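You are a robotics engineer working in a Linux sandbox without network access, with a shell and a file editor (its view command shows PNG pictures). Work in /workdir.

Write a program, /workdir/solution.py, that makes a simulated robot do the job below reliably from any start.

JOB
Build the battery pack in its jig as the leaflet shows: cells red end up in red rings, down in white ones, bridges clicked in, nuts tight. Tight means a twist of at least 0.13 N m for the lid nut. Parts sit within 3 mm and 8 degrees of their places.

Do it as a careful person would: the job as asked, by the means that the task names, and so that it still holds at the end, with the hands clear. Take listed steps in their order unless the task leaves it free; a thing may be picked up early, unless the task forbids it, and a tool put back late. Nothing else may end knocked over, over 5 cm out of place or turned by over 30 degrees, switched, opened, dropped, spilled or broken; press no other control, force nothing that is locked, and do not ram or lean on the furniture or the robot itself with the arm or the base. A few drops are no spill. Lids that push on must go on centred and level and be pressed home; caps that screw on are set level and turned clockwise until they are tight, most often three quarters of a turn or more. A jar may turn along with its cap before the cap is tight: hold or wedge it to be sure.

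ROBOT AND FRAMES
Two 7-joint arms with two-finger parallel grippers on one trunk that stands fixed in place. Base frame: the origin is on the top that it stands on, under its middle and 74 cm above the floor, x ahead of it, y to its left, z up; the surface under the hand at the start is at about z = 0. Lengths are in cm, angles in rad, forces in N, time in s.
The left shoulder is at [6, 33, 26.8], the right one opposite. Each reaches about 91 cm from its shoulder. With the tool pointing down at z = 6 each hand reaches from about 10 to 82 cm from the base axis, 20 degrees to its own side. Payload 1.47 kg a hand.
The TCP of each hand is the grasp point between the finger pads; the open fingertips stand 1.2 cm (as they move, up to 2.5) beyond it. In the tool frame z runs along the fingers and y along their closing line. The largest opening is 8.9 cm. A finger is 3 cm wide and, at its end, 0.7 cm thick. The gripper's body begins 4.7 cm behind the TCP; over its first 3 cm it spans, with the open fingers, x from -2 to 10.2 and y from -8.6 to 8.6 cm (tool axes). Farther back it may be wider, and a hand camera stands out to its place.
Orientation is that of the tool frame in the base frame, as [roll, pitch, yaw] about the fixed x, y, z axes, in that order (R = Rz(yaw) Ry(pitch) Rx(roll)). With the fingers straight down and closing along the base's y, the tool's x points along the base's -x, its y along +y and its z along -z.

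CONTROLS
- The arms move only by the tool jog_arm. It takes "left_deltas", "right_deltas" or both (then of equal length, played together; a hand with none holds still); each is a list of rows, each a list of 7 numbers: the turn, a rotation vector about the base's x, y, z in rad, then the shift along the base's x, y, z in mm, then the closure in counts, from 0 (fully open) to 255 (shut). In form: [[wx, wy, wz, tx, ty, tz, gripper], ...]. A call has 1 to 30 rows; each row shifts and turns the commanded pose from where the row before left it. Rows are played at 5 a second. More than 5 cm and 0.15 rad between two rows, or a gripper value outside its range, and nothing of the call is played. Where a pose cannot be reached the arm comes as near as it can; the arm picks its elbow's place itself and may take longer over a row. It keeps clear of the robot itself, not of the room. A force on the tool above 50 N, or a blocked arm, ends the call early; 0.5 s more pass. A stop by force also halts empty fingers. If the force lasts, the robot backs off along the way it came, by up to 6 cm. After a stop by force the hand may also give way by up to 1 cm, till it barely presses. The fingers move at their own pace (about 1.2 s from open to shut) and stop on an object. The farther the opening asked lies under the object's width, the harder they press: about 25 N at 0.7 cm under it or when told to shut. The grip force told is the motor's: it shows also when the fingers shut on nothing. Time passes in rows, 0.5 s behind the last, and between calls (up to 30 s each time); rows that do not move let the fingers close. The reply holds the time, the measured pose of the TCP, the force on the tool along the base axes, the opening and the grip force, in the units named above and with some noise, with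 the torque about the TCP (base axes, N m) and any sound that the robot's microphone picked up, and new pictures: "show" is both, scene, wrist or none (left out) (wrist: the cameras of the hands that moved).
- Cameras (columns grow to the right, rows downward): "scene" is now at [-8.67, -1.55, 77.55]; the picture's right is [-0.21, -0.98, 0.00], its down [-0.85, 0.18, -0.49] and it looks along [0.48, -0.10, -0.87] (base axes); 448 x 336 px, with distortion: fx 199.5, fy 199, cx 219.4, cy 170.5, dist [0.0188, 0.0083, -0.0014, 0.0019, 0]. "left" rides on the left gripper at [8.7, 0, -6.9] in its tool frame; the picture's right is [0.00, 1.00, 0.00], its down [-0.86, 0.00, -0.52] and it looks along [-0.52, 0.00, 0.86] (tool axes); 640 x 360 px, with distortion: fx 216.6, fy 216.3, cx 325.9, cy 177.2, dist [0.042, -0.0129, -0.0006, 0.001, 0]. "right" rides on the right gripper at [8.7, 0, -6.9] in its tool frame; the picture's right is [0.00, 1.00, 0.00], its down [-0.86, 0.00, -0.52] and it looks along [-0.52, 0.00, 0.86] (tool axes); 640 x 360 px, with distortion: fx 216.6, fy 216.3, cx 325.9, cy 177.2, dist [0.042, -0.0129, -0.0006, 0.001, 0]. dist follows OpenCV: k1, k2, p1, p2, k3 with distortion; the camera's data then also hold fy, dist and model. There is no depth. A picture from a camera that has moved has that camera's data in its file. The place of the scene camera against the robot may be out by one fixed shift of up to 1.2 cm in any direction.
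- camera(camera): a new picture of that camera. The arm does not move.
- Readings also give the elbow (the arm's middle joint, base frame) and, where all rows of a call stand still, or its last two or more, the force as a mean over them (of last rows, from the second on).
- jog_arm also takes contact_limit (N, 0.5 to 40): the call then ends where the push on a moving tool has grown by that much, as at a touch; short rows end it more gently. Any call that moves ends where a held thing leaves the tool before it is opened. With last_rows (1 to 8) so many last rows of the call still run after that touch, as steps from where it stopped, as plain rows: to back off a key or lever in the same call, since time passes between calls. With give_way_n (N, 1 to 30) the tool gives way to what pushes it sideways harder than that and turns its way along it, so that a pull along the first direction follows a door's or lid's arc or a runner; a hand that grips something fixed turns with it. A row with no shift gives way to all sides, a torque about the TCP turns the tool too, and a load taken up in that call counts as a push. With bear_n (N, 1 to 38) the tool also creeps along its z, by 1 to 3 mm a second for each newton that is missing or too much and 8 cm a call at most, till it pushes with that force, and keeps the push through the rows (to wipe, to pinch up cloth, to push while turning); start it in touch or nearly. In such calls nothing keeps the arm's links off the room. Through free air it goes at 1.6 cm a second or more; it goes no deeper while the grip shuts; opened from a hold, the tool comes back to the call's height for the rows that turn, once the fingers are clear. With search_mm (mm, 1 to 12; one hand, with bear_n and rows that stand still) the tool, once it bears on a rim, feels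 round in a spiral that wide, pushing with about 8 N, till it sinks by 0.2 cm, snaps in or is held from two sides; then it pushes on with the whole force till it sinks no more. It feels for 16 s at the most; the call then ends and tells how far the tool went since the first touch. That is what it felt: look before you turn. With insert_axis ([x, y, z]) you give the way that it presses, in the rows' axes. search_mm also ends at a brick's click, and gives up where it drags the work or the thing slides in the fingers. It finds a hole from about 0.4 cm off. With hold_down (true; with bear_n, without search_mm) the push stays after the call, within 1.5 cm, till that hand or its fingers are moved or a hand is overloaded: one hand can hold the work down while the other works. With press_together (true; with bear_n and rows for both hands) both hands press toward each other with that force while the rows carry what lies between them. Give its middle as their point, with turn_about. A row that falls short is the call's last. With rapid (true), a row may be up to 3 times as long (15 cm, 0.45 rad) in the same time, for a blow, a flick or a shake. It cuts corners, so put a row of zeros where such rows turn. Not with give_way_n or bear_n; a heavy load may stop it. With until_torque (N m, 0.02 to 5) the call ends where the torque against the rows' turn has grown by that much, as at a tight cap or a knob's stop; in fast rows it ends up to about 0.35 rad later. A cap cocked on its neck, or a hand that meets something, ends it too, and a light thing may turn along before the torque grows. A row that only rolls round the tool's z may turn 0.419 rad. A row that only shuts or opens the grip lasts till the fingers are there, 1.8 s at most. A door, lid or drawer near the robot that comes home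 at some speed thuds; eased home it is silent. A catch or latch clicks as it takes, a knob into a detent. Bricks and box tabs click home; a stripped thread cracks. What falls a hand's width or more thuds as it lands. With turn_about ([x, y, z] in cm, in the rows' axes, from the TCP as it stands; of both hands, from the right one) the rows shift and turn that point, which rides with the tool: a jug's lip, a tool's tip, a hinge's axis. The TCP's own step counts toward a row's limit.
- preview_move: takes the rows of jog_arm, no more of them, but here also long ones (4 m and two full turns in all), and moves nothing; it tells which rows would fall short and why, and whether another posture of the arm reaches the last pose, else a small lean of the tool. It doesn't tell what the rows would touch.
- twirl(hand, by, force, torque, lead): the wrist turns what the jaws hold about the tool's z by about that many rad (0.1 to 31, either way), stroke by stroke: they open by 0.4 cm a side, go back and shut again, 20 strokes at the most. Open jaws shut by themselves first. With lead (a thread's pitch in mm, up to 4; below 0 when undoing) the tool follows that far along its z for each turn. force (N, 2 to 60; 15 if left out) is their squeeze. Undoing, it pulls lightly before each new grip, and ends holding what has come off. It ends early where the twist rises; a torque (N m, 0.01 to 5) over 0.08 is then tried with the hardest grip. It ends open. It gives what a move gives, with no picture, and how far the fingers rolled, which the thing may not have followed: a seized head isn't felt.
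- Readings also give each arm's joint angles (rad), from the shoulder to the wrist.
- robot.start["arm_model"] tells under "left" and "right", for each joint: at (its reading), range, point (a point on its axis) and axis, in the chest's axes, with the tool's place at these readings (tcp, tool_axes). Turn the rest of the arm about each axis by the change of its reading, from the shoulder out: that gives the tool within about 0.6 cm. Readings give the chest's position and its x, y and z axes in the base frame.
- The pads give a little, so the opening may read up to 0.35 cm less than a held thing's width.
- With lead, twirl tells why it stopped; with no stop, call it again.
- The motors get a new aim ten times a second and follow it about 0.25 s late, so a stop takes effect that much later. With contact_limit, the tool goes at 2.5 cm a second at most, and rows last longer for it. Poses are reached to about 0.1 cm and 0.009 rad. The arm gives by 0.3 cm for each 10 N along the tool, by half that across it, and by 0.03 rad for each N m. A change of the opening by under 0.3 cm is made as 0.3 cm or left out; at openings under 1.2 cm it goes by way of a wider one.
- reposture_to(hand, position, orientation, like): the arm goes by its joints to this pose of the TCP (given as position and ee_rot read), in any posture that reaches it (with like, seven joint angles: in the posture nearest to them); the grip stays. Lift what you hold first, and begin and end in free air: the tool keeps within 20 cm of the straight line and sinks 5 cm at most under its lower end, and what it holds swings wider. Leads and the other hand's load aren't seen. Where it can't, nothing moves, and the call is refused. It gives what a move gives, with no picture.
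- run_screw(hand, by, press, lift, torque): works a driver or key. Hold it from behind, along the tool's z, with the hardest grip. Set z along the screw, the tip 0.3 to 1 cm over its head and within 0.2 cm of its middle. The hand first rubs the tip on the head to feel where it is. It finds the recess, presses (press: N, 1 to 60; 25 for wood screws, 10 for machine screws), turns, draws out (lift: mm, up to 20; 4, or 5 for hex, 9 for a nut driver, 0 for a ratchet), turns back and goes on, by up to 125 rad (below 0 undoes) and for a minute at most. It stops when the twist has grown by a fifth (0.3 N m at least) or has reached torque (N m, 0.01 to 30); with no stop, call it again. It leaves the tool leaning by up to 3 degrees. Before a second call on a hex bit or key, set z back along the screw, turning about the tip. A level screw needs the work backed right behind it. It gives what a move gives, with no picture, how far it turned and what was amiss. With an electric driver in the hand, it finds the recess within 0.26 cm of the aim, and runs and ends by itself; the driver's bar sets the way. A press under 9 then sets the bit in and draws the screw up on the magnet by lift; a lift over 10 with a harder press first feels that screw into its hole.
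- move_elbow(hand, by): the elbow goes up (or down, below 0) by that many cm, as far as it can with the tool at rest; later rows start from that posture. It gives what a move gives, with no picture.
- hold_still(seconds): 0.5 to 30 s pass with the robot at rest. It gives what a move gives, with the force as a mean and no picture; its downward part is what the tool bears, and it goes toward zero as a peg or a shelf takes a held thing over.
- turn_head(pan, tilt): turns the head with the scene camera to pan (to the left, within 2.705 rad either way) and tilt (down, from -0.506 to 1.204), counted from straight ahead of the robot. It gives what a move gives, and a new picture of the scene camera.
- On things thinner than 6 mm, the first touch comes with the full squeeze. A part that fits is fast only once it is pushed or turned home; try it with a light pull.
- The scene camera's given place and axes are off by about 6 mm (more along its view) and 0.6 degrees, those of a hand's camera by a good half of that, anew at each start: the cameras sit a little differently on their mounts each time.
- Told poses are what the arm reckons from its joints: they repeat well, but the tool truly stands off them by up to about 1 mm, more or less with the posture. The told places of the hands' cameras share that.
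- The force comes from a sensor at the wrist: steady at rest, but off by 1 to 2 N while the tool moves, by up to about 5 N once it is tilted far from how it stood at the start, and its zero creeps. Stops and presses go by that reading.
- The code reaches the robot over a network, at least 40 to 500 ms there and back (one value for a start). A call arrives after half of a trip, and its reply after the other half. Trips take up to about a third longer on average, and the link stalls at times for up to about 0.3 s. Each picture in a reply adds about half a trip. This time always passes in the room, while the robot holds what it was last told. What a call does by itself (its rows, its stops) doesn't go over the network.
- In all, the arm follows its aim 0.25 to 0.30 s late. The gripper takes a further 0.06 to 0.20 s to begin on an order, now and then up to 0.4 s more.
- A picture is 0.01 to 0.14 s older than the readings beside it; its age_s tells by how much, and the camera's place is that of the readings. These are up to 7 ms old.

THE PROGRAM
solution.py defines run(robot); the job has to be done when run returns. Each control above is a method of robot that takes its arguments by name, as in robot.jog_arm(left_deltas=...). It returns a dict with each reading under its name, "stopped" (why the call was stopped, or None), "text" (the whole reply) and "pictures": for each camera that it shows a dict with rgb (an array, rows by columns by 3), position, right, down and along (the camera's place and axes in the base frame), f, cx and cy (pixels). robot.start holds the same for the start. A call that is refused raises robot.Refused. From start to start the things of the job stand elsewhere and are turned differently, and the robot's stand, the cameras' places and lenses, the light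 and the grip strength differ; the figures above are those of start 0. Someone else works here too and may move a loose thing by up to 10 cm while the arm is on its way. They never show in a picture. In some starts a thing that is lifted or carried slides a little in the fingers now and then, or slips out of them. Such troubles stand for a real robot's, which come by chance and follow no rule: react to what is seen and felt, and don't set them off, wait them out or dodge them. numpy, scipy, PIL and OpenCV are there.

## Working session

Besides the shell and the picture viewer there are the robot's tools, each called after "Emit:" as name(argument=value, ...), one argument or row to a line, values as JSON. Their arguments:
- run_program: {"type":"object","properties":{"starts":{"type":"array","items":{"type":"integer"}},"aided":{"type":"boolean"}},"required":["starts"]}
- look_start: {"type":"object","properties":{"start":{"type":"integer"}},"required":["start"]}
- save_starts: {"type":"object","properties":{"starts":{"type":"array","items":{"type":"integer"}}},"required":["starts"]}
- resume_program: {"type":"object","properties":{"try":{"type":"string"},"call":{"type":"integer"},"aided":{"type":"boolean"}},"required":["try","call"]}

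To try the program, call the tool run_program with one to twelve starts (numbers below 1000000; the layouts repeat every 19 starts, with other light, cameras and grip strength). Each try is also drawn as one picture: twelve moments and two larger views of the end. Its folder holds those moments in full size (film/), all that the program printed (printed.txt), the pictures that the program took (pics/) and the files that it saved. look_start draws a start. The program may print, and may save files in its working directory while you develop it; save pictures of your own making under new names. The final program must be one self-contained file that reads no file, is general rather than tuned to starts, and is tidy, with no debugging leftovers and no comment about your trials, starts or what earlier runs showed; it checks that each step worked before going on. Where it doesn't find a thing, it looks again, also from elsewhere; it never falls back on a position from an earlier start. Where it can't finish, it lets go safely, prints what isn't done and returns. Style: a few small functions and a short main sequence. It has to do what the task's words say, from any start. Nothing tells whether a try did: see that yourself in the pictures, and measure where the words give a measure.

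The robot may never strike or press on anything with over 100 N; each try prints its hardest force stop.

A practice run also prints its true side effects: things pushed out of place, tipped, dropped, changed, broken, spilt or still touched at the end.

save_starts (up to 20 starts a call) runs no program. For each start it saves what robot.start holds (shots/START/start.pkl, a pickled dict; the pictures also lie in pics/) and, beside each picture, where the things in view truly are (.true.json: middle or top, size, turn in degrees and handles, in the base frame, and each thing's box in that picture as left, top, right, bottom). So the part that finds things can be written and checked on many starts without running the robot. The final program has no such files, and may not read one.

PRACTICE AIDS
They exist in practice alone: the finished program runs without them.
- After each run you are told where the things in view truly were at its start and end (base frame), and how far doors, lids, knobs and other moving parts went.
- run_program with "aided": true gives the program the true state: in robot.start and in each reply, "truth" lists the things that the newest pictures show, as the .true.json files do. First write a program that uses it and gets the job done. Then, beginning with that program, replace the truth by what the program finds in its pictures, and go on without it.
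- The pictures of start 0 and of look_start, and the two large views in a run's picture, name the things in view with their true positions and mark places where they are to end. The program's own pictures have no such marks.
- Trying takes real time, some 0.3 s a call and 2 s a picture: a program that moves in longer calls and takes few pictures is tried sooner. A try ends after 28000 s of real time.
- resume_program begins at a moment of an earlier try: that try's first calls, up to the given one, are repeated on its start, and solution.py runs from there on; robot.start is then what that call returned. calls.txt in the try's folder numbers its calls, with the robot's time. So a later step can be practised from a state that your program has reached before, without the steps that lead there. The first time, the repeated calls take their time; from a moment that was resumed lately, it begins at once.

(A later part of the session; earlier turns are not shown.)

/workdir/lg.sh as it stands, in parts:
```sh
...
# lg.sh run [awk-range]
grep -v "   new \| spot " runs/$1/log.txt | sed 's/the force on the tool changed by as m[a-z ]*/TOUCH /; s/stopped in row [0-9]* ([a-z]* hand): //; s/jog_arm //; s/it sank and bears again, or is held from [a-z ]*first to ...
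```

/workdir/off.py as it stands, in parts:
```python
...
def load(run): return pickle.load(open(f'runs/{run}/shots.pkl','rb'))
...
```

```bash
cd /workdir && sed -n 1500,1874p solution.py
```

```text
def hand_over(bench, move, grasp):
    """Passes the part that the move's arm holds to the other hand."""
    giver, taker = move.arm, move.arm.other
    travel(bench, giver, move.goal @ move.grasp.frame, show="wrist")
    inspect(bench, giver)
    tool = giver.held @ grasp.frame
    taker.aim_width(grasp.width + WIDE)
    travel(bench, taker, backed(tool, 14))
    check(taker.glide(backed(tool, 3), pace=2))
    aim(taker, backed(tool, 3))
    check(taker.glide(tool, pace=0.4, contact_limit=6))
    grip(taker, giver.load.kind, giver.held, grasp.width)
    giver.load = None
    check(giver.set_width(giver.width + NARROW))
    check(giver.glide(backed(giver.tool, 14), pace=1.5))
    park(bench, giver)


def righting(bench, part, rest):
    """A move that takes a part to lie free and the right way up, and the other hand's grasp if that has to help."""
    move = plan(bench, [part], berths(bench, part.kind, rest, part), part.kind.grasps)
    if move and move.cost < 11:
        return move, None
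    return min((move, None), plan_handover(bench, part, rest), key=price)


def clear_way(bench, part, rest):
    """A move that takes a part to a place where it can be righted, or else takes away a part that hems it in."""
    skin = apply(part.frame, part.kind.shape.skin(0.5))
    hemming = [other for other in bench.parts
               if other is not part and other.kind.shape.distance(apply(inv(other.frame), skin)) < 2.5]
    for other in part, *hemming:
        ups = (other.frame @ other.kind.turns)[:, 2, :3]
        for way in sorted(other.kind.rests, key=lambda way: -(ups @ way[2, :3]).max())[:2]:
            goals = berths(bench, other.kind, way, other)
            while move := plan(bench, [other], goals, other.kind.grasps):
                if other is not part or righting(bench, Part(part.kind, move.goal), rest)[0]:
                    return move
                goals = goals[(goals != move.goal).any((1, 2))]
    bench.lose(part)
    raise Trouble(f"there is no way to take the {part.kind.name}")


def relay(bench, parts, rest):
    """Moves one of the parts to where it lies free and the right way up, or else makes room to do so."""
    part = min(parts, key=lambda part: angle(part.frame[2, :3], rest[2, :3]))
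    move, grasp = righting(bench, part, rest)
    if not move:
        move = clear_way(bench, part, rest)
        if take(bench, move):
            set_down(bench, move.arm, [move.goal])
    elif take(bench, move):
        if grasp:
            hand_over(bench, move, grasp)
        set_down(bench, move.arm.other if grasp else move.arm, berths(bench, part.kind, rest))


def recover(bench):
    """After a trouble, sets down what a hand still holds, with the hand as upright as can be, and lifts the hands."""
    for arm in sorted(bench.arms, key=lambda arm: arm.load is not None):
        if arm.load:
            arm.call("hold_still", seconds=1.5)
        if arm.load and arm.width > 0.6:
            kind = arm.load.kind
            rests = np.vstack([rest @ kind.turns for rest in kind.rests])
            set_down(bench, arm, berths(bench, kind, rests[(rests @ inv(arm.load.frame))[:, 2, 2].argmin()]))
        if arm.load:
            bench.lost.append(Part(arm.load.kind, arm.held))
        arm.load = None
        if not arm.parked:
            check(arm.glide(backed(arm.tool), aloft(bench, arm, backed(arm.tool))))


# ---------------------------------------------------------------- building the pack

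TIGHT = 0.17                     # N m, with a margin over the 0.13 that the job asks for
RUN_ON = 14                      # rad; leaves a nut just short of the lid, which a single tight nut would lever up
NUT_SEATS = [shift([x, 0, 10]) for x in ENDS]


def locate_pack(bench, view):
    """Fits the pack anew to a view, since it has some play in the jig."""
    view.scene = view.scene[2:]
    pack, support = fit(bench.stack, [view], bench.pack, (0.2, 0.2, 0, 0, 0, 0.01), (5, 3, 2))
    if support > 0.4:
        bench.pack = pack


def line_up(bench, arm, seat):
    """Measures the held part and the pack from one picture, and brings the part right over its seat."""
    kind = arm.load.kind
    over = aloft(bench, arm, bench.pack @ seat @ inv(arm.load.frame))
    aside = over[:3, 1] * np.sign(over[:3, 1] @ [-1, 0.1, 0]) * 7 * (kind.shape.radius > 5)
    travel(bench, arm, shift(aside) @ over, show="wrist")
    locate_pack(bench, inspect(bench, arm))
    tool = bench.pack @ seat @ inv(arm.load.frame)
    check(arm.glide(aloft(bench, arm, tool)))
    check(arm.glide(raised(tool, kind.rim + 0.8), contact_limit=10))
    aim(arm, raised(tool, kind.rim + 0.8))


def above_seat(bench, arm, seat):
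    middle = arm.load.kind.shape.middle
    return (apply(arm.held, middle) - apply(bench.pack @ seat, middle))[2]


def lower(bench, arm, seat, force):
    """Lowers the held part until it touches. Gives its height over its seat."""
    stopped = arm.glide(raised(arm.tool, -above_seat(bench, arm, seat) - 0.5), pace=0.2, contact_limit=force)
    if stopped and "force on the tool changed" not in stopped:
        raise Trouble(stopped)
    return above_seat(bench, arm, seat)


def bear(arm, force, steps=(np.zeros(6),) * 6, **options):
    """Presses straight down. Tells whether a search found its hole."""
    stopped = arm.play(steps, bear_n=force, insert_axis=[0, 0, -1], **options) or ""
    if "left the tool" in stopped:
        raise Trouble(stopped)
    return "it sank" in stopped


def lead_in(bench, arm, seat, force=9, height=0.55):
    """Leads the held part to within a height of its seat under a light press, feeling for the way if it catches."""
    for options in ({}, dict(search_mm=5)):
        if lower(bench, arm, seat, 0.7 * force) < height:
            return True
        sank = bear(arm, force, **options)
        if sank or above_seat(bench, arm, seat) < height:
            return True
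    return False


def click_home(bench, arm, seat):
    """Brings a bridge's pins into their holes and presses until it snaps."""
    if not lead_in(bench, arm, seat, height=0.33):
        return False
    for force, options in ((22, {}), (12, dict(search_mm=5)), (28, {})):
        if "snap" not in arm.heard:
            bear(arm, force, **options)
    return True


def load_borne(arm):
    """The downward pull on the hand at rest."""
    arm.call("hold_still", seconds=0.6)
    return -arm.read("mean force")[2]


def twirl(arm, by):
    """Turns the nut between the fingers clockwise. Tells whether it got tight."""
    arm.load = None
    arm.aim_width(NUTS.grasps[0].width + WIDE)
    stopped = arm.call("twirl", hand=arm.side, by=by, lead=0.7, torque=TIGHT)["stopped"] or ""
    if "nothing" in stopped:
        raise Trouble(stopped)
    return "rose to the torque" in stopped


def holds_fast(arm, free):
    """Whether the held part resists a light pull. The pull grows by steps, until it is felt or the part comes away."""
    step, start = np.r_[0, 0, 0, 0.15 * Z], arm.tool
    for _ in range(15):
        check(arm.play([step]))
        if load_borne(arm) > free + 1:
            check(arm.play([-step]))
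            return True
        if (arm.tool - start)[2, 3] > 0.9:
            break
    return False


def wind(arm):
    """Turns the held nut a third of the way round under a light press, so that its thread catches."""
    room = int((2.9 + arm.outward * arm.joints[0, 6]) / 0.3)
    step = np.r_[arm.tool[:3, 2] * 0.3, 0, 0, 0]
    bear(arm, 4, [-step] * (7 - room) + [step] * 7 + [0 * step], give_way_n=3,
         turn_about=(arm.held - arm.tool)[:3, 3].tolist())


def screw_on(bench, arm, seat):
    """Starts a nut on its rod, tries it with a light pull and runs it most of the way down."""
    free = load_borne(arm)
    if lead_in(bench, arm, seat, 4, 0.5):
        wind(arm)
    if not holds_fast(arm, free):
        return False
    twirl(arm, RUN_ON)
    return True


def reach_into(bench, kind, seat, grasp, play):
    """Brings a hand over a part that stands in its seat. Gives the arm and its pose at the grasp."""
    move = plan(bench, [Part(kind, bench.pack @ seat)], bench.pack @ seat @ kind.turns, [grasp])
    if not move:
        raise Trouble(f"the {kind.name} cannot be reached in its seat")
    arm, tool = move.arm, inv(bench.pack) @ move.goal @ grasp.frame
    park(bench, arm.other)
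    arm.aim_width(grasp.width + play)
    travel(bench, arm, raised(bench.pack @ tool, 3), show="wrist")
    locate_pack(bench, picture(bench, arm))
    aim(arm, raised(bench.pack @ tool, 2))
    return arm, bench.pack @ tool


def press_in(bench, seat):
    """Presses on a bridge that seems to stand in its seat. Tells whether it is right down after that."""
    grasp = Grasp(0, pose(DOWN, Z * (BRIDGE.high[2] + tip_reach(0) + 0.3)), 0.0)
    arm, tool = reach_into(bench, BRIDGES, seat, grasp, 0)
    arm.glide(raised(tool, -0.5), pace=0.2, contact_limit=4)
    bear(arm, 28)
    height = (arm.tool - tool)[2, 3] + 0.3
    let_go(arm)
    if height >= 0.15:
        bench.parts.append(Part(BRIDGES, raised(bench.pack @ seat, 0.4)))
    return height < 0.15


def reach_nut(bench, seat, height):
    """Puts open fingers round a nut that stands so high over its seat. Gives the arm."""
    grasp = NUTS.grasps[0]
    arm, tool = reach_into(bench, NUTS, seat, grasp._replace(frame=raised(grasp.frame, height)), WIDE)
    check(arm.glide(tool, pace=0.4, contact_limit=6))
    return arm


def try_nut(bench, seat):
    """Makes sure that a nut which is seen on its rod is on the thread, or else takes it off."""
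    arm = reach_nut(bench, seat, 0.5)
    free = load_borne(arm)
    grip(arm, NUTS, raised(bench.pack @ seat, 0.6), NUTS.grasps[0].width)
    wind(arm)
    if not holds_fast(arm, free):
        raise Trouble("a nut lay loose on its rod")
    let_go(arm)
    return True


def tighten(bench, seat):
    """Turns a nut that is on its rod until it is tight. Tells whether it got so."""
    arm = reach_nut(bench, seat, 0.15)
    tight = any(twirl(arm, 20) for _ in range(4))
    let_go(arm)
    return tight


def seated(bench, views, kind, seat):
    """Whether the views show a part of the kind in its seat."""
    place = bench.pack @ seat
    frame, support = fit(kind.shape, views, place, (0.15, 0.15, 0.15, 0.02, 0.02, 0.03), (5, 3, 2))
    return credit(kind, views, frame, support) > SURE and offset(frame, place)[0] < 0.5


def regain(bench, kind, seat):
    """Looks for a part that has gone missing. Tells whether it is in its seat."""
    targets = [part.middle * [1, 1, 0] for part in bench.lost[-1:]] + [(bench.pack @ seat)[:3, 3]]
    side = next(bench.sides)
    sights = [(target + sign * side, 22, yaw) for target in targets for sign, yaw in ((1, 0), (-1, np.pi))]
    views = list(glimpses(bench, sights))
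    secure = {BRIDGES: press_in, NUTS: try_nut}.get(kind)
    if seated(bench, views[-2:], kind, seat) and (not secure or secure(bench, seat)):
        return True
    spot(bench, views)
    search(bench, [kind])
    return False


def attempt(bench, kind, seat):
    """Takes one step toward having a part of the kind in its seat. Tells whether it is there."""
    if bench.missing(kind) and regain(bench, kind, seat):
        return True
    if not bench.loose(kind):
        raise Trouble(f"no {kind.name} was found")
    parts = [part for part in bench.loose(kind) if norm((part.middle - bench.pack[:3, 3])[:2] / [4.2, 7]) < 1]
    parts = parts or bench.loose(kind)
    bench.admit(parts)
    ready = [part for part in parts if kind is not NUTS or part.frame[2, 2] > 0.998]
    grasps = [grasp for grasp in kind.grasps
              if grasp.cost < (0.1 if kind is NUTS else 3) and (seat @ grasp.frame)[2, 2] < -0.8]
    move = plan(bench, ready, bench.pack @ seat @ kind.turns, grasps)
    if not move or move.cost > 10 and not move.part.laid:
        relay(bench, parts, kind.rests[int(seat[2, 2] < 0)])
        return False
    turned = inv(bench.pack) @ move.goal
    if not take(bench, move):
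        return False
    if abs(move.arm.width - move.grasp.width) > 0.13:
        raise Trouble(f"the {kind.name} lies askew in the fingers")
    home = {BRIDGES: click_home, NUTS: screw_on}.get(kind, lead_in)
    for _ in range(3):
        line_up(bench, move.arm, turned)
        move.arm.heard = ""
        if home(bench, move.arm, turned):
            let_go(move.arm)
            if kind is BRIDGES and move.arm.heard.rfind("snap") <= move.arm.heard.rfind("pop"):
                raise Trouble("a bridge did not click in")
            if not seated(bench, [picture(bench, move.arm)], kind, seat):
                raise Trouble(f"the {kind.name} is not seen in its place")
            return True
    raise Trouble(f"the {kind.name} did not go into its place")


def insist(bench, trials, step, *arguments):
    """Repeats a step until it tells that it is done, clearing the hands after each trouble. Tells whether it did."""
    for _ in range(trials):
        try:
            if bench.troubled:
                recover(bench)
            bench.troubled = False
            if step(bench, *arguments):
                return True
        except Trouble as trouble:
            bench.troubled = True
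            print(f"Trying again: {str(trouble).split(';')[0]}.")
    return False


def seats(colours):
    """Each step of the leaflet: a kind of part and its seat in the pack's frame."""
    cells = [(CELLS, shift([*pocket, POCKET_FLOOR]) @ CELLS.rests[colour != "red"])
             for pocket, colour in zip(POCKETS, colours)]
    bridges = [(BRIDGES, shift([x, 0, 6.9]) @ spin(np.pi / 2)) for x, _ in POCKETS[:3]]
    nuts = [(NUTS, seat) for seat in NUT_SEATS]
    return [*cells, (UPPERS, raised(UP, 5.9)), *bridges, (BOARDS, raised(UP, 8.4)), (LIDS, raised(UP, 8.6)), *nuts]


def add(bench, kind, seat):
    """Puts a part of the kind into its seat. While that keeps failing, all such parts are looked for anew."""
    for _ in range(3):
        if insist(bench, 8, attempt, kind, seat):
            bench.stack = Shape(*bench.stack.solids, *kind.shape.placed(seat))
            bench.built.append(kind)
            return
        bench.parts = [part for part in bench.parts if part.kind is not kind]
        for arm in bench.arms:
            arm.shunned.clear()
    raise Trouble(f"the {kind.name} could not be fitted")


def fasten(bench, seat):
    """Tightens a nut. One that does not get tight is looked for and fitted anew."""
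    for _ in range(3):
        if bench.built.count(NUTS) < NUTS.count:
            add(bench, NUTS, seat)
        if insist(bench, 2, tighten, seat):
            return
        bench.built.remove(NUTS)
        bench.stack = Shape(*(solid for solid in bench.stack.solids if solid not in NUTS.shape.placed(seat)))
    raise Trouble("a nut did not get tight")


def build(bench):
    """Goes through the leaflet's steps."""
    for kind, seat in seats(survey(bench)):
        add(bench, kind, seat)
    for seat in NUT_SEATS[1], NUT_SEATS[0], NUT_SEATS[1]:
        fasten(bench, seat)


def withdraw(bench):
    """Takes both hands out of the way."""
    for arm in bench.arms:
        park(bench, arm)
    return True


def run(robot):
    bench = Bench(robot)
    try:
        build(bench)
        print("The pack is built.")
    except Trouble as trouble:
        left = [kind.name for kind in KINDS if bench.built.count(kind) < kind.count]
        print(f"Stopped because {trouble}. Not done: {', '.join(left + ['tightening the nuts'])}.")
    insist(bench, 3, withdraw)
```

```bash
cd /workdir && cat runs/027_start198/pics/004_right.json; echo; grep -n "^POCKETS\|^POCKET_FLOOR\|^ENDS\|^RING\|^CELL\b\|^CELL =" -A2 solution.py | head -40; grep -n "def ring_colours\|def survey\|def colours" -A28 solution.py | head -90
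```

```text
{"position": [24.19, -0.13, 40.57], "right": [-0.0058, 1.0, 0.0019], "down": [0.9221, 0.0047, 0.3869], "along": [0.3869, 0.004, -0.9221], "f": 216.6, "cx": 325.9, "cy": 177.2, "fy": 216.3, "dist": [0.042, -0.0129, -0.0006, 0.001, 0], "model": "radial", "age_s": 0.094}
215:POCKET_FLOOR = 0.4
216:ENDS = (-5.22, 5.22)
217:POCKETS = [(x, y) for y in (-1.75, 1.75) for x in (-2.6, 0.0, 2.6)]
218-CUPS = [(x, y) for y in (-6.2, -0.7) for x in (-12.5, -17.0, -21.5)]
219-
--
231:CELL = Shape(disc("teal", 0.9, 0, 5.35), disc("red", 0.9, 5.35, 6.43), disc("unknown", 0.43, 6.43, 6.5),
232-             disc("unknown", 0.8, -0.002, 0))
233-UPPER = Shape(block("dark", 4.1, 3.0, 0, 1.4), block("dark", 6.2, 1.2, 0, 1.4),
1083:def ring_colours(views, pack):
1084-    """The colour of each pocket's ring."""
1085-    rings = apply(pack, [circle(24) * 1.12 + [x, y, RING_TOP] for x, y in POCKETS])
1086-    redness = np.median([tone(view.colour_at(view.project(rings)))[..., 0] for view in views], (0, 2))
1087-    return ["red" if value > 0.27 else "white" for value in redness]
1088-
1089-
1090-def calibrate(bench, arm, views):
1091-    """Finds how the camera sits on the hand, and the pack's exact pose, from views all round. Tells if it did."""
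1092-    def place(numbers):
1093-        mount = arm.mount @ pose(rot(numbers[3:6]), numbers[:3])
1094-        return bench.pack @ shift([*numbers[6:8], 0]) @ spin(numbers[8]), [view.told @ mount for view in views]
1095-
1096-    for view in views:
1097-        view.scene = []
1098-    for solids, reaches in (((), (10, 5)), (bench.stack.solids, (3, 2, 2))):
1099-        shape = Shape(PLATE_TOP, *solids, ground="mat")
1100-        numbers, support = adjust(shape, views, place, [0.4] * 3 + [0.006] * 3 + [0.5, 0.5, 0.03], reaches)
1101-        bench.jig = bench.pack = place(numbers)[0]
1102-        arm.mount = arm.mount @ pose(rot(numbers[3:6]), numbers[:3])
1103-    return support > 0.5
1104-
1105-
1106-def best_views(views, shape, frame):
1107-    """Up to three views from different sides that show most of a posed shape, from as near as can be."""
1108-    points, chosen = apply(frame, shape.skin(1.0)), []
1109-    sights = np.array([view.camera[:3, 3] - frame[:3, 3] for view in views])
1110-    worth = np.array([view.sees(points, 0).mean() for view in views]) / norm(sights)
1111-    while len(chosen) < 3 and worth.max() > 0.005:
--
1257:def survey(bench):
1258-    """Finds the pack, calibrates both hand cameras on it and finds the parts. Gives the rings' colours."""
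1259-    for step in ((0, 0, 0), (-14, 0, 0), (14, 0, 0), (0, 10, 0)):
1260-        view = look(bench, bench.arms[1:], apply(bench.jig, step), 40, 0)
1261-        if find_pack(bench, view):
1262-            break
1263-    else:
1264-        raise Trouble("the lower holder was not found")
1265-    bench.stack, views = lower_holder(ring_colours([view], bench.pack)), []
1266-    for arm in bench.arms[::-1]:
1267-        side = arm.outward
1268-        for distance in (27, 33):
1269-            own = [look(bench, [arm], apply(bench.jig, (side * x, y, 0)), distance, side * yaw)
1270-                   for x, y, yaw in ((-8, 0, 0), (-2, -7, np.pi / 2), (-8, -2, np.pi))]
1271-            if calibrate(bench, arm, own):
1272-                break
1273-        views += own
1274-    colours = ring_colours(views, bench.pack)
1275-    bench.stack = lower_holder(colours)
1276-    spot(bench, views)
1277-    search(bench, KINDS)
1278-    return colours
1279-
1280-
1281-# ---------------------------------------------------------------- choosing grasps
1282-
1283-WIDE, NARROW = 1.1, 0.5          # by how much the fingers open round a part to take it, and to let it go
1284-
1285-Move = collections.namedtuple("Move", "cost arm part turn grasp goal")
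```

```bash
cd /workdir && grep -n "RING_TOP" solution.py | head -3; cat > /tmp/pol.py <<'EOF'
import json, glob, cv2, numpy as np, sys
packs = {195:(33.5,-9.5),196:(33.5,-9.5),198:(28.5,-14.5),202:(28.5,-9.5),203:(28.5,-9.5),204:(33.5,-4.5),205:(33.5,-9.5),
         304:(33.5,-4.5),419:(33.5,-9.5),537:(33.5,-9.5),650:(28.5,5.5),777:(33.5,-9.5)}
def rect(path, c, z):
    d = json.load(open(path[:-4]+'.json')); im = cv2.imread(path)
    u, v = np.meshgrid(np.linspace(6,-6,180), np.linspace(4.5,-4.5,135))
    P = np.stack([c[0]+v, c[1]+u, z+0*u], -1) - d['position']
    R = np.array([d['right'], d['down'], d['along']]); Q = P @ R.T
    if (Q[...,2] < 3).any(): return None
    K = np.array([[d['f'],0,d['cx']],[0,d['fy'],d['cy']],[0,0,1]])
    p = cv2.projectPoints(Q.reshape(-1,3), np.zeros(3), np.zeros(3), K, np.array(d['dist'],float))[0].reshape(135,180,2).astype(np.float32)
    if p[...,0].min()<0 or p[...,0].max()>639 or p[...,1].min()<0 or p[...,1].max()>359: return None
    return cv2.remap(im, p[...,0], p[...,1], cv2.INTER_CUBIC)
rows=[]
for s,c in packs.items():
    fs = sorted(f for f in glob.glob(f'runs/027_start{s}/pics/*.png') if 'scene' not in f and '/000_' not in f)
    ring = [r for f in fs[:7] if (r:=rect(f,c,2.9)) is not None]
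    crops = [(f,r) for f in fs if (r:=rect(f,c,7.6)) is not None]
    def orange(r):
        h=cv2.cvtColor(r,cv2.COLOR_BGR2HSV); return ((h[...,0]>7)&(h[...,0]<20)&(h[...,1]>150)&(h[...,2]>110))[30:105,30:150].mean()
    k = next(i for i,(f,r) in enumerate(crops) if i>12 and orange(r)>0.07)
    sel = crops[max(0,k-9):k]
    tiles=[ring[1].copy()]
    cv2.putText(tiles[0],str(s),(2,14),0,0.5,(0,255,255),1)
    for f,r in sel:
        r=r.copy(); cv2.putText(r,f.split('/')[-1][:5],(2,14),0,0.4,(0,255,255),1); tiles.append(r)
    rows.append(np.hstack(tiles))
g=lambda a:(255*(a/255.)**0.7).astype(np.uint8)
cv2.imwrite('/tmp/pol_a.png', g(np.vstack(rows[:6]))); cv2.imwrite('/tmp/pol_b.png', g(np.vstack(rows[6:])))
EOF
python3 /tmp/pol.py
```

```text
214:ROD_TOP, RING_TOP = 10.7, 1.68   # in the pack's frame: x along the pack, z up from the plate
222:    rings = [(disc(colour, 1.26, 1.53, RING_TOP, *pocket), disc("dark", 0.96, RING_TOP, RING_TOP + 0.002, *pocket))
1069:    spots = np.mgrid[-30:30:0.2, -20:20:0.2, RING_TOP:2][..., 0].transpose(1, 2, 0)
```

View /tmp/pol_a.png

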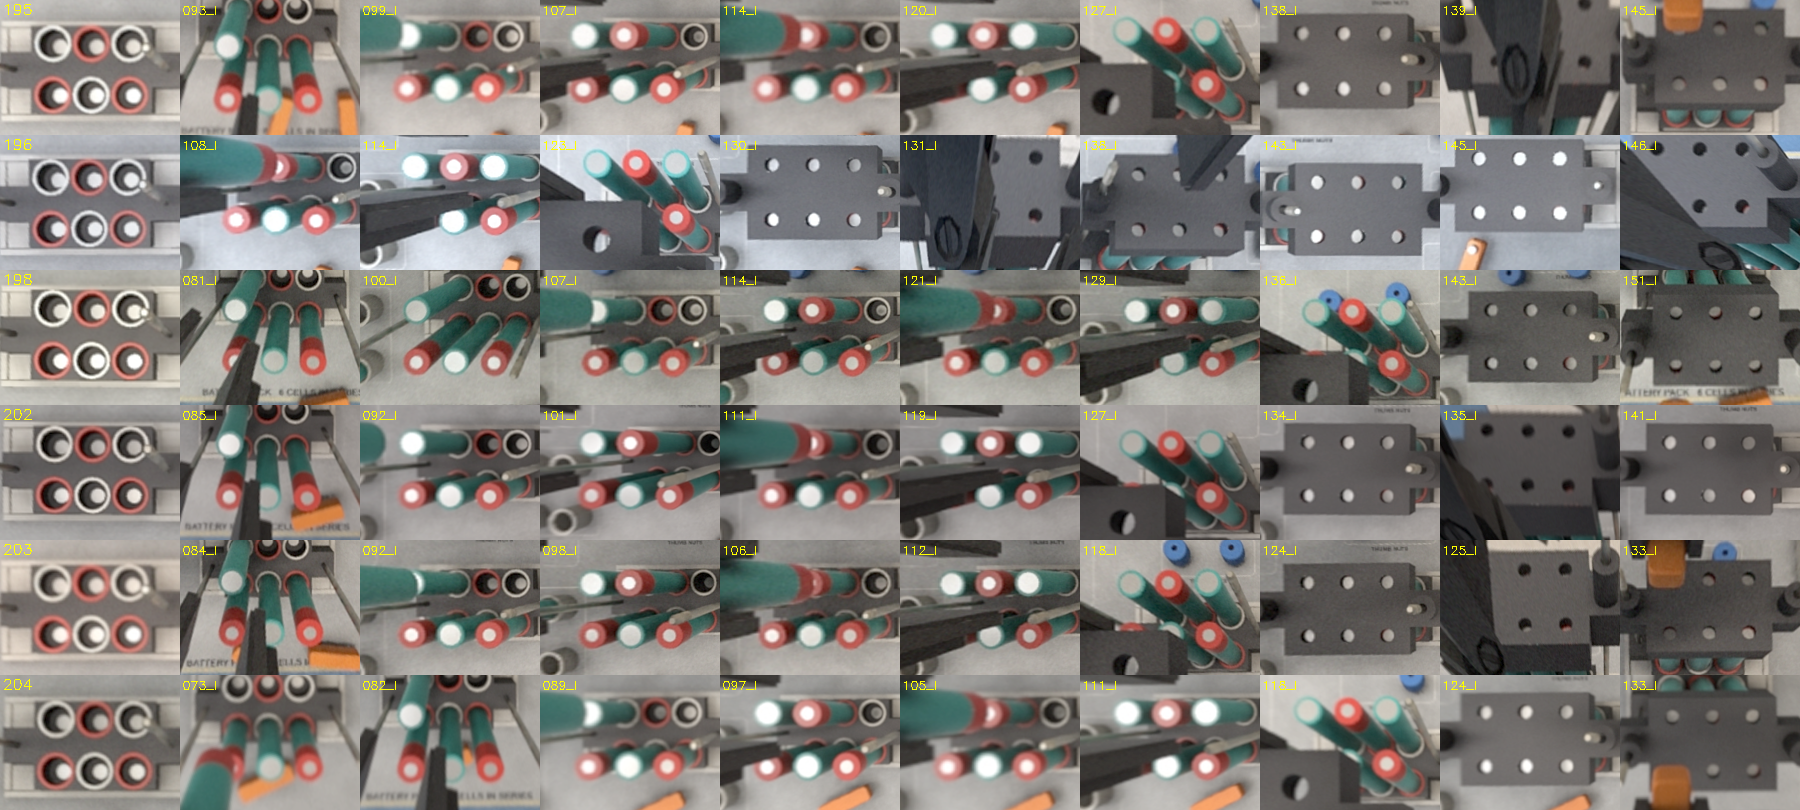

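View /tmp/pol_b.png

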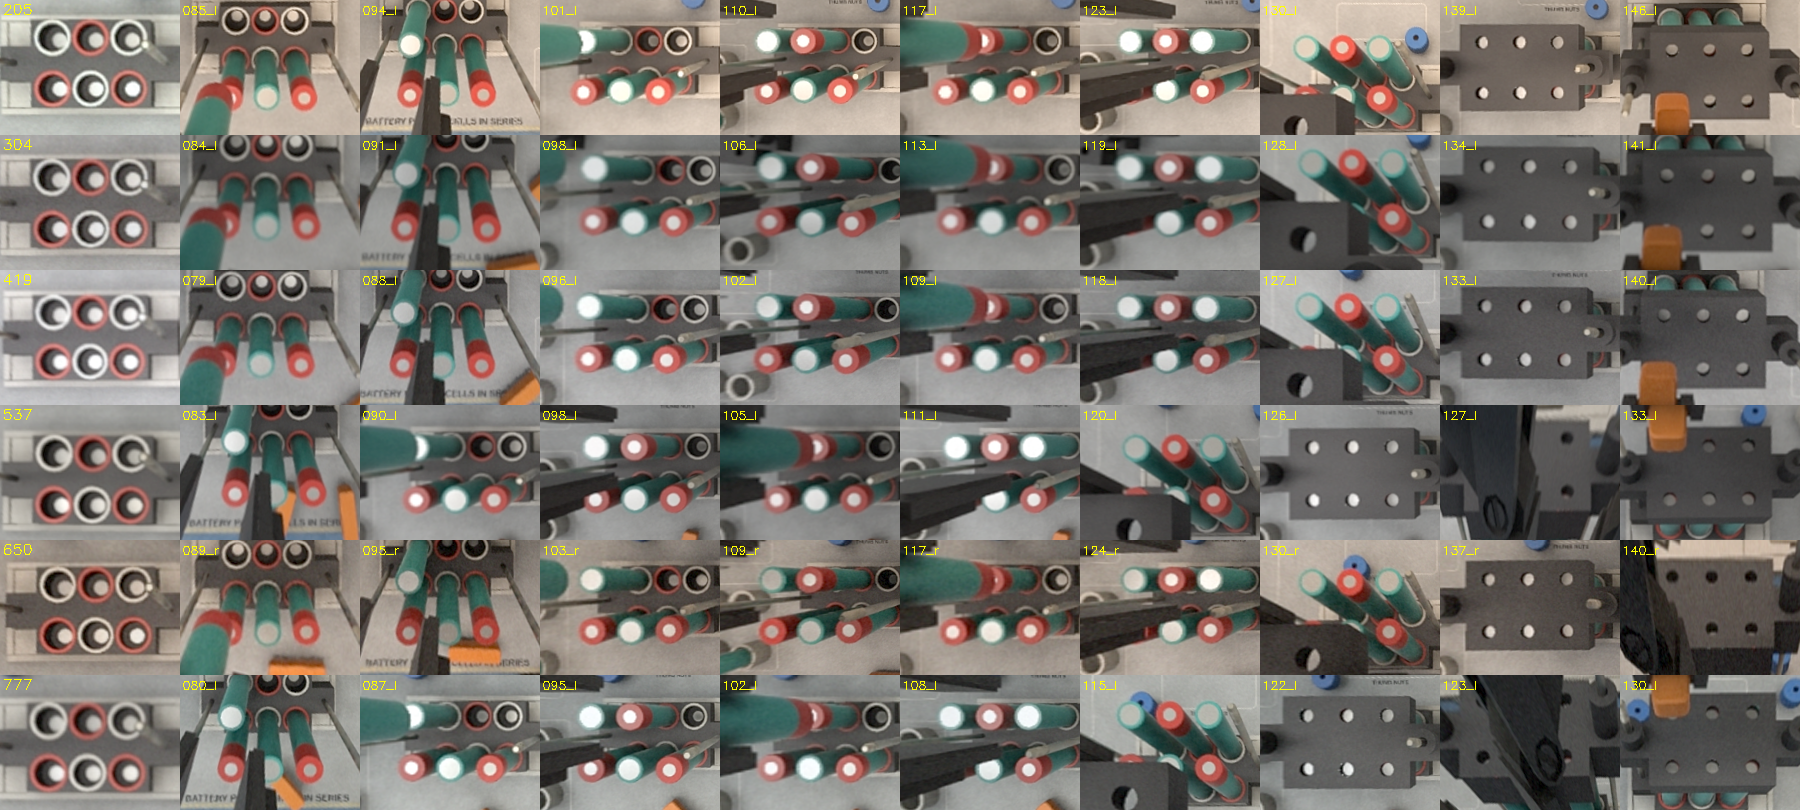

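```bash
cd /workdir && for d in runs/026_* runs/027_*; do sed 's/stopped in row [0-9]* ([a-z]* hand): //' $d/printed.txt; echo; done | grep -v '^$' | cut -c1-90 | sort | uniq -c | sort -rn; echo; for d in runs/026_* runs/027_*; do echo "$d $(grep -c 'Trying' $d/printed.txt) slips=$(grep -c 'left the tool' $d/printed.txt) twirls=$(grep -c twirl $d/calls.txt)"; done; grep -n "open(\|import \|truth\|pickle\|print(" solution.py; python3 -m pyflakes solution.py 2>&1 | head
```

```text
     24 The pack is built.
      7 Trying again: the held thing left the tool.
      6 Trying again: the force on the tool changed by as much as was asked.
      5 Trying again: the fingers missed the bridge.
      5 Trying again: a bridge did not click in.
      3 Trying again: the arm fell short of a pose.
      1 Trying again: the fingers missed the upper holder.

runs/026_start190 0 slips=0 twirls=5
runs/026_start191 0 slips=0 twirls=5
runs/026_start192 0 slips=0 twirls=5
runs/026_start193 0 slips=0 twirls=5
runs/026_start194 4 slips=0 twirls=5
runs/026_start197 2 slips=0 twirls=5
runs/026_start199 2 slips=0 twirls=5
runs/026_start200 0 slips=0 twirls=5
runs/026_start201 1 slips=0 twirls=5
runs/026_start206 1 slips=1 twirls=5
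runs/026_start207 2 slips=0 twirls=5
runs/026_start208 0 slips=0 twirls=5
runs/027_start195 0 slips=0 twirls=5
runs/027_start196 1 slips=0 twirls=5
runs/027_start198 4 slips=3 twirls=5
runs/027_start202 2 slips=0 twirls=5
runs/027_start203 1 slips=0 twirls=5
runs/027_start204 0 slips=0 twirls=5
runs/027_start205 2 slips=2 twirls=5
runs/027_start304 1 slips=1 twirls=5
runs/027_start419 2 slips=0 twirls=5
runs/027_start537 0 slips=0 twirls=5
runs/027_start650 0 slips=0 twirls=5
runs/027_start777 2 slips=0 twirls=5
5:import collections
6:import contextlib
7:import functools
8:import itertools
10:import cv2
11:import numpy as np
12:from scipy.spatial import cKDTree
13:from scipy.spatial.transform import Rotation
1178:    """Poses of a cell that seems to stand at frame, if in truth it leans that way out of a cup or a pocket."""
1813:            print(f"Trying again: {str(trouble).split(';')[0]}.")
1870:        print("The pack is built.")
1873:        print(f"Stopped because {trouble}. Not done: {', '.join(left + ['tightening the nuts'])}.")
python3.13: No module named pyflakes
```

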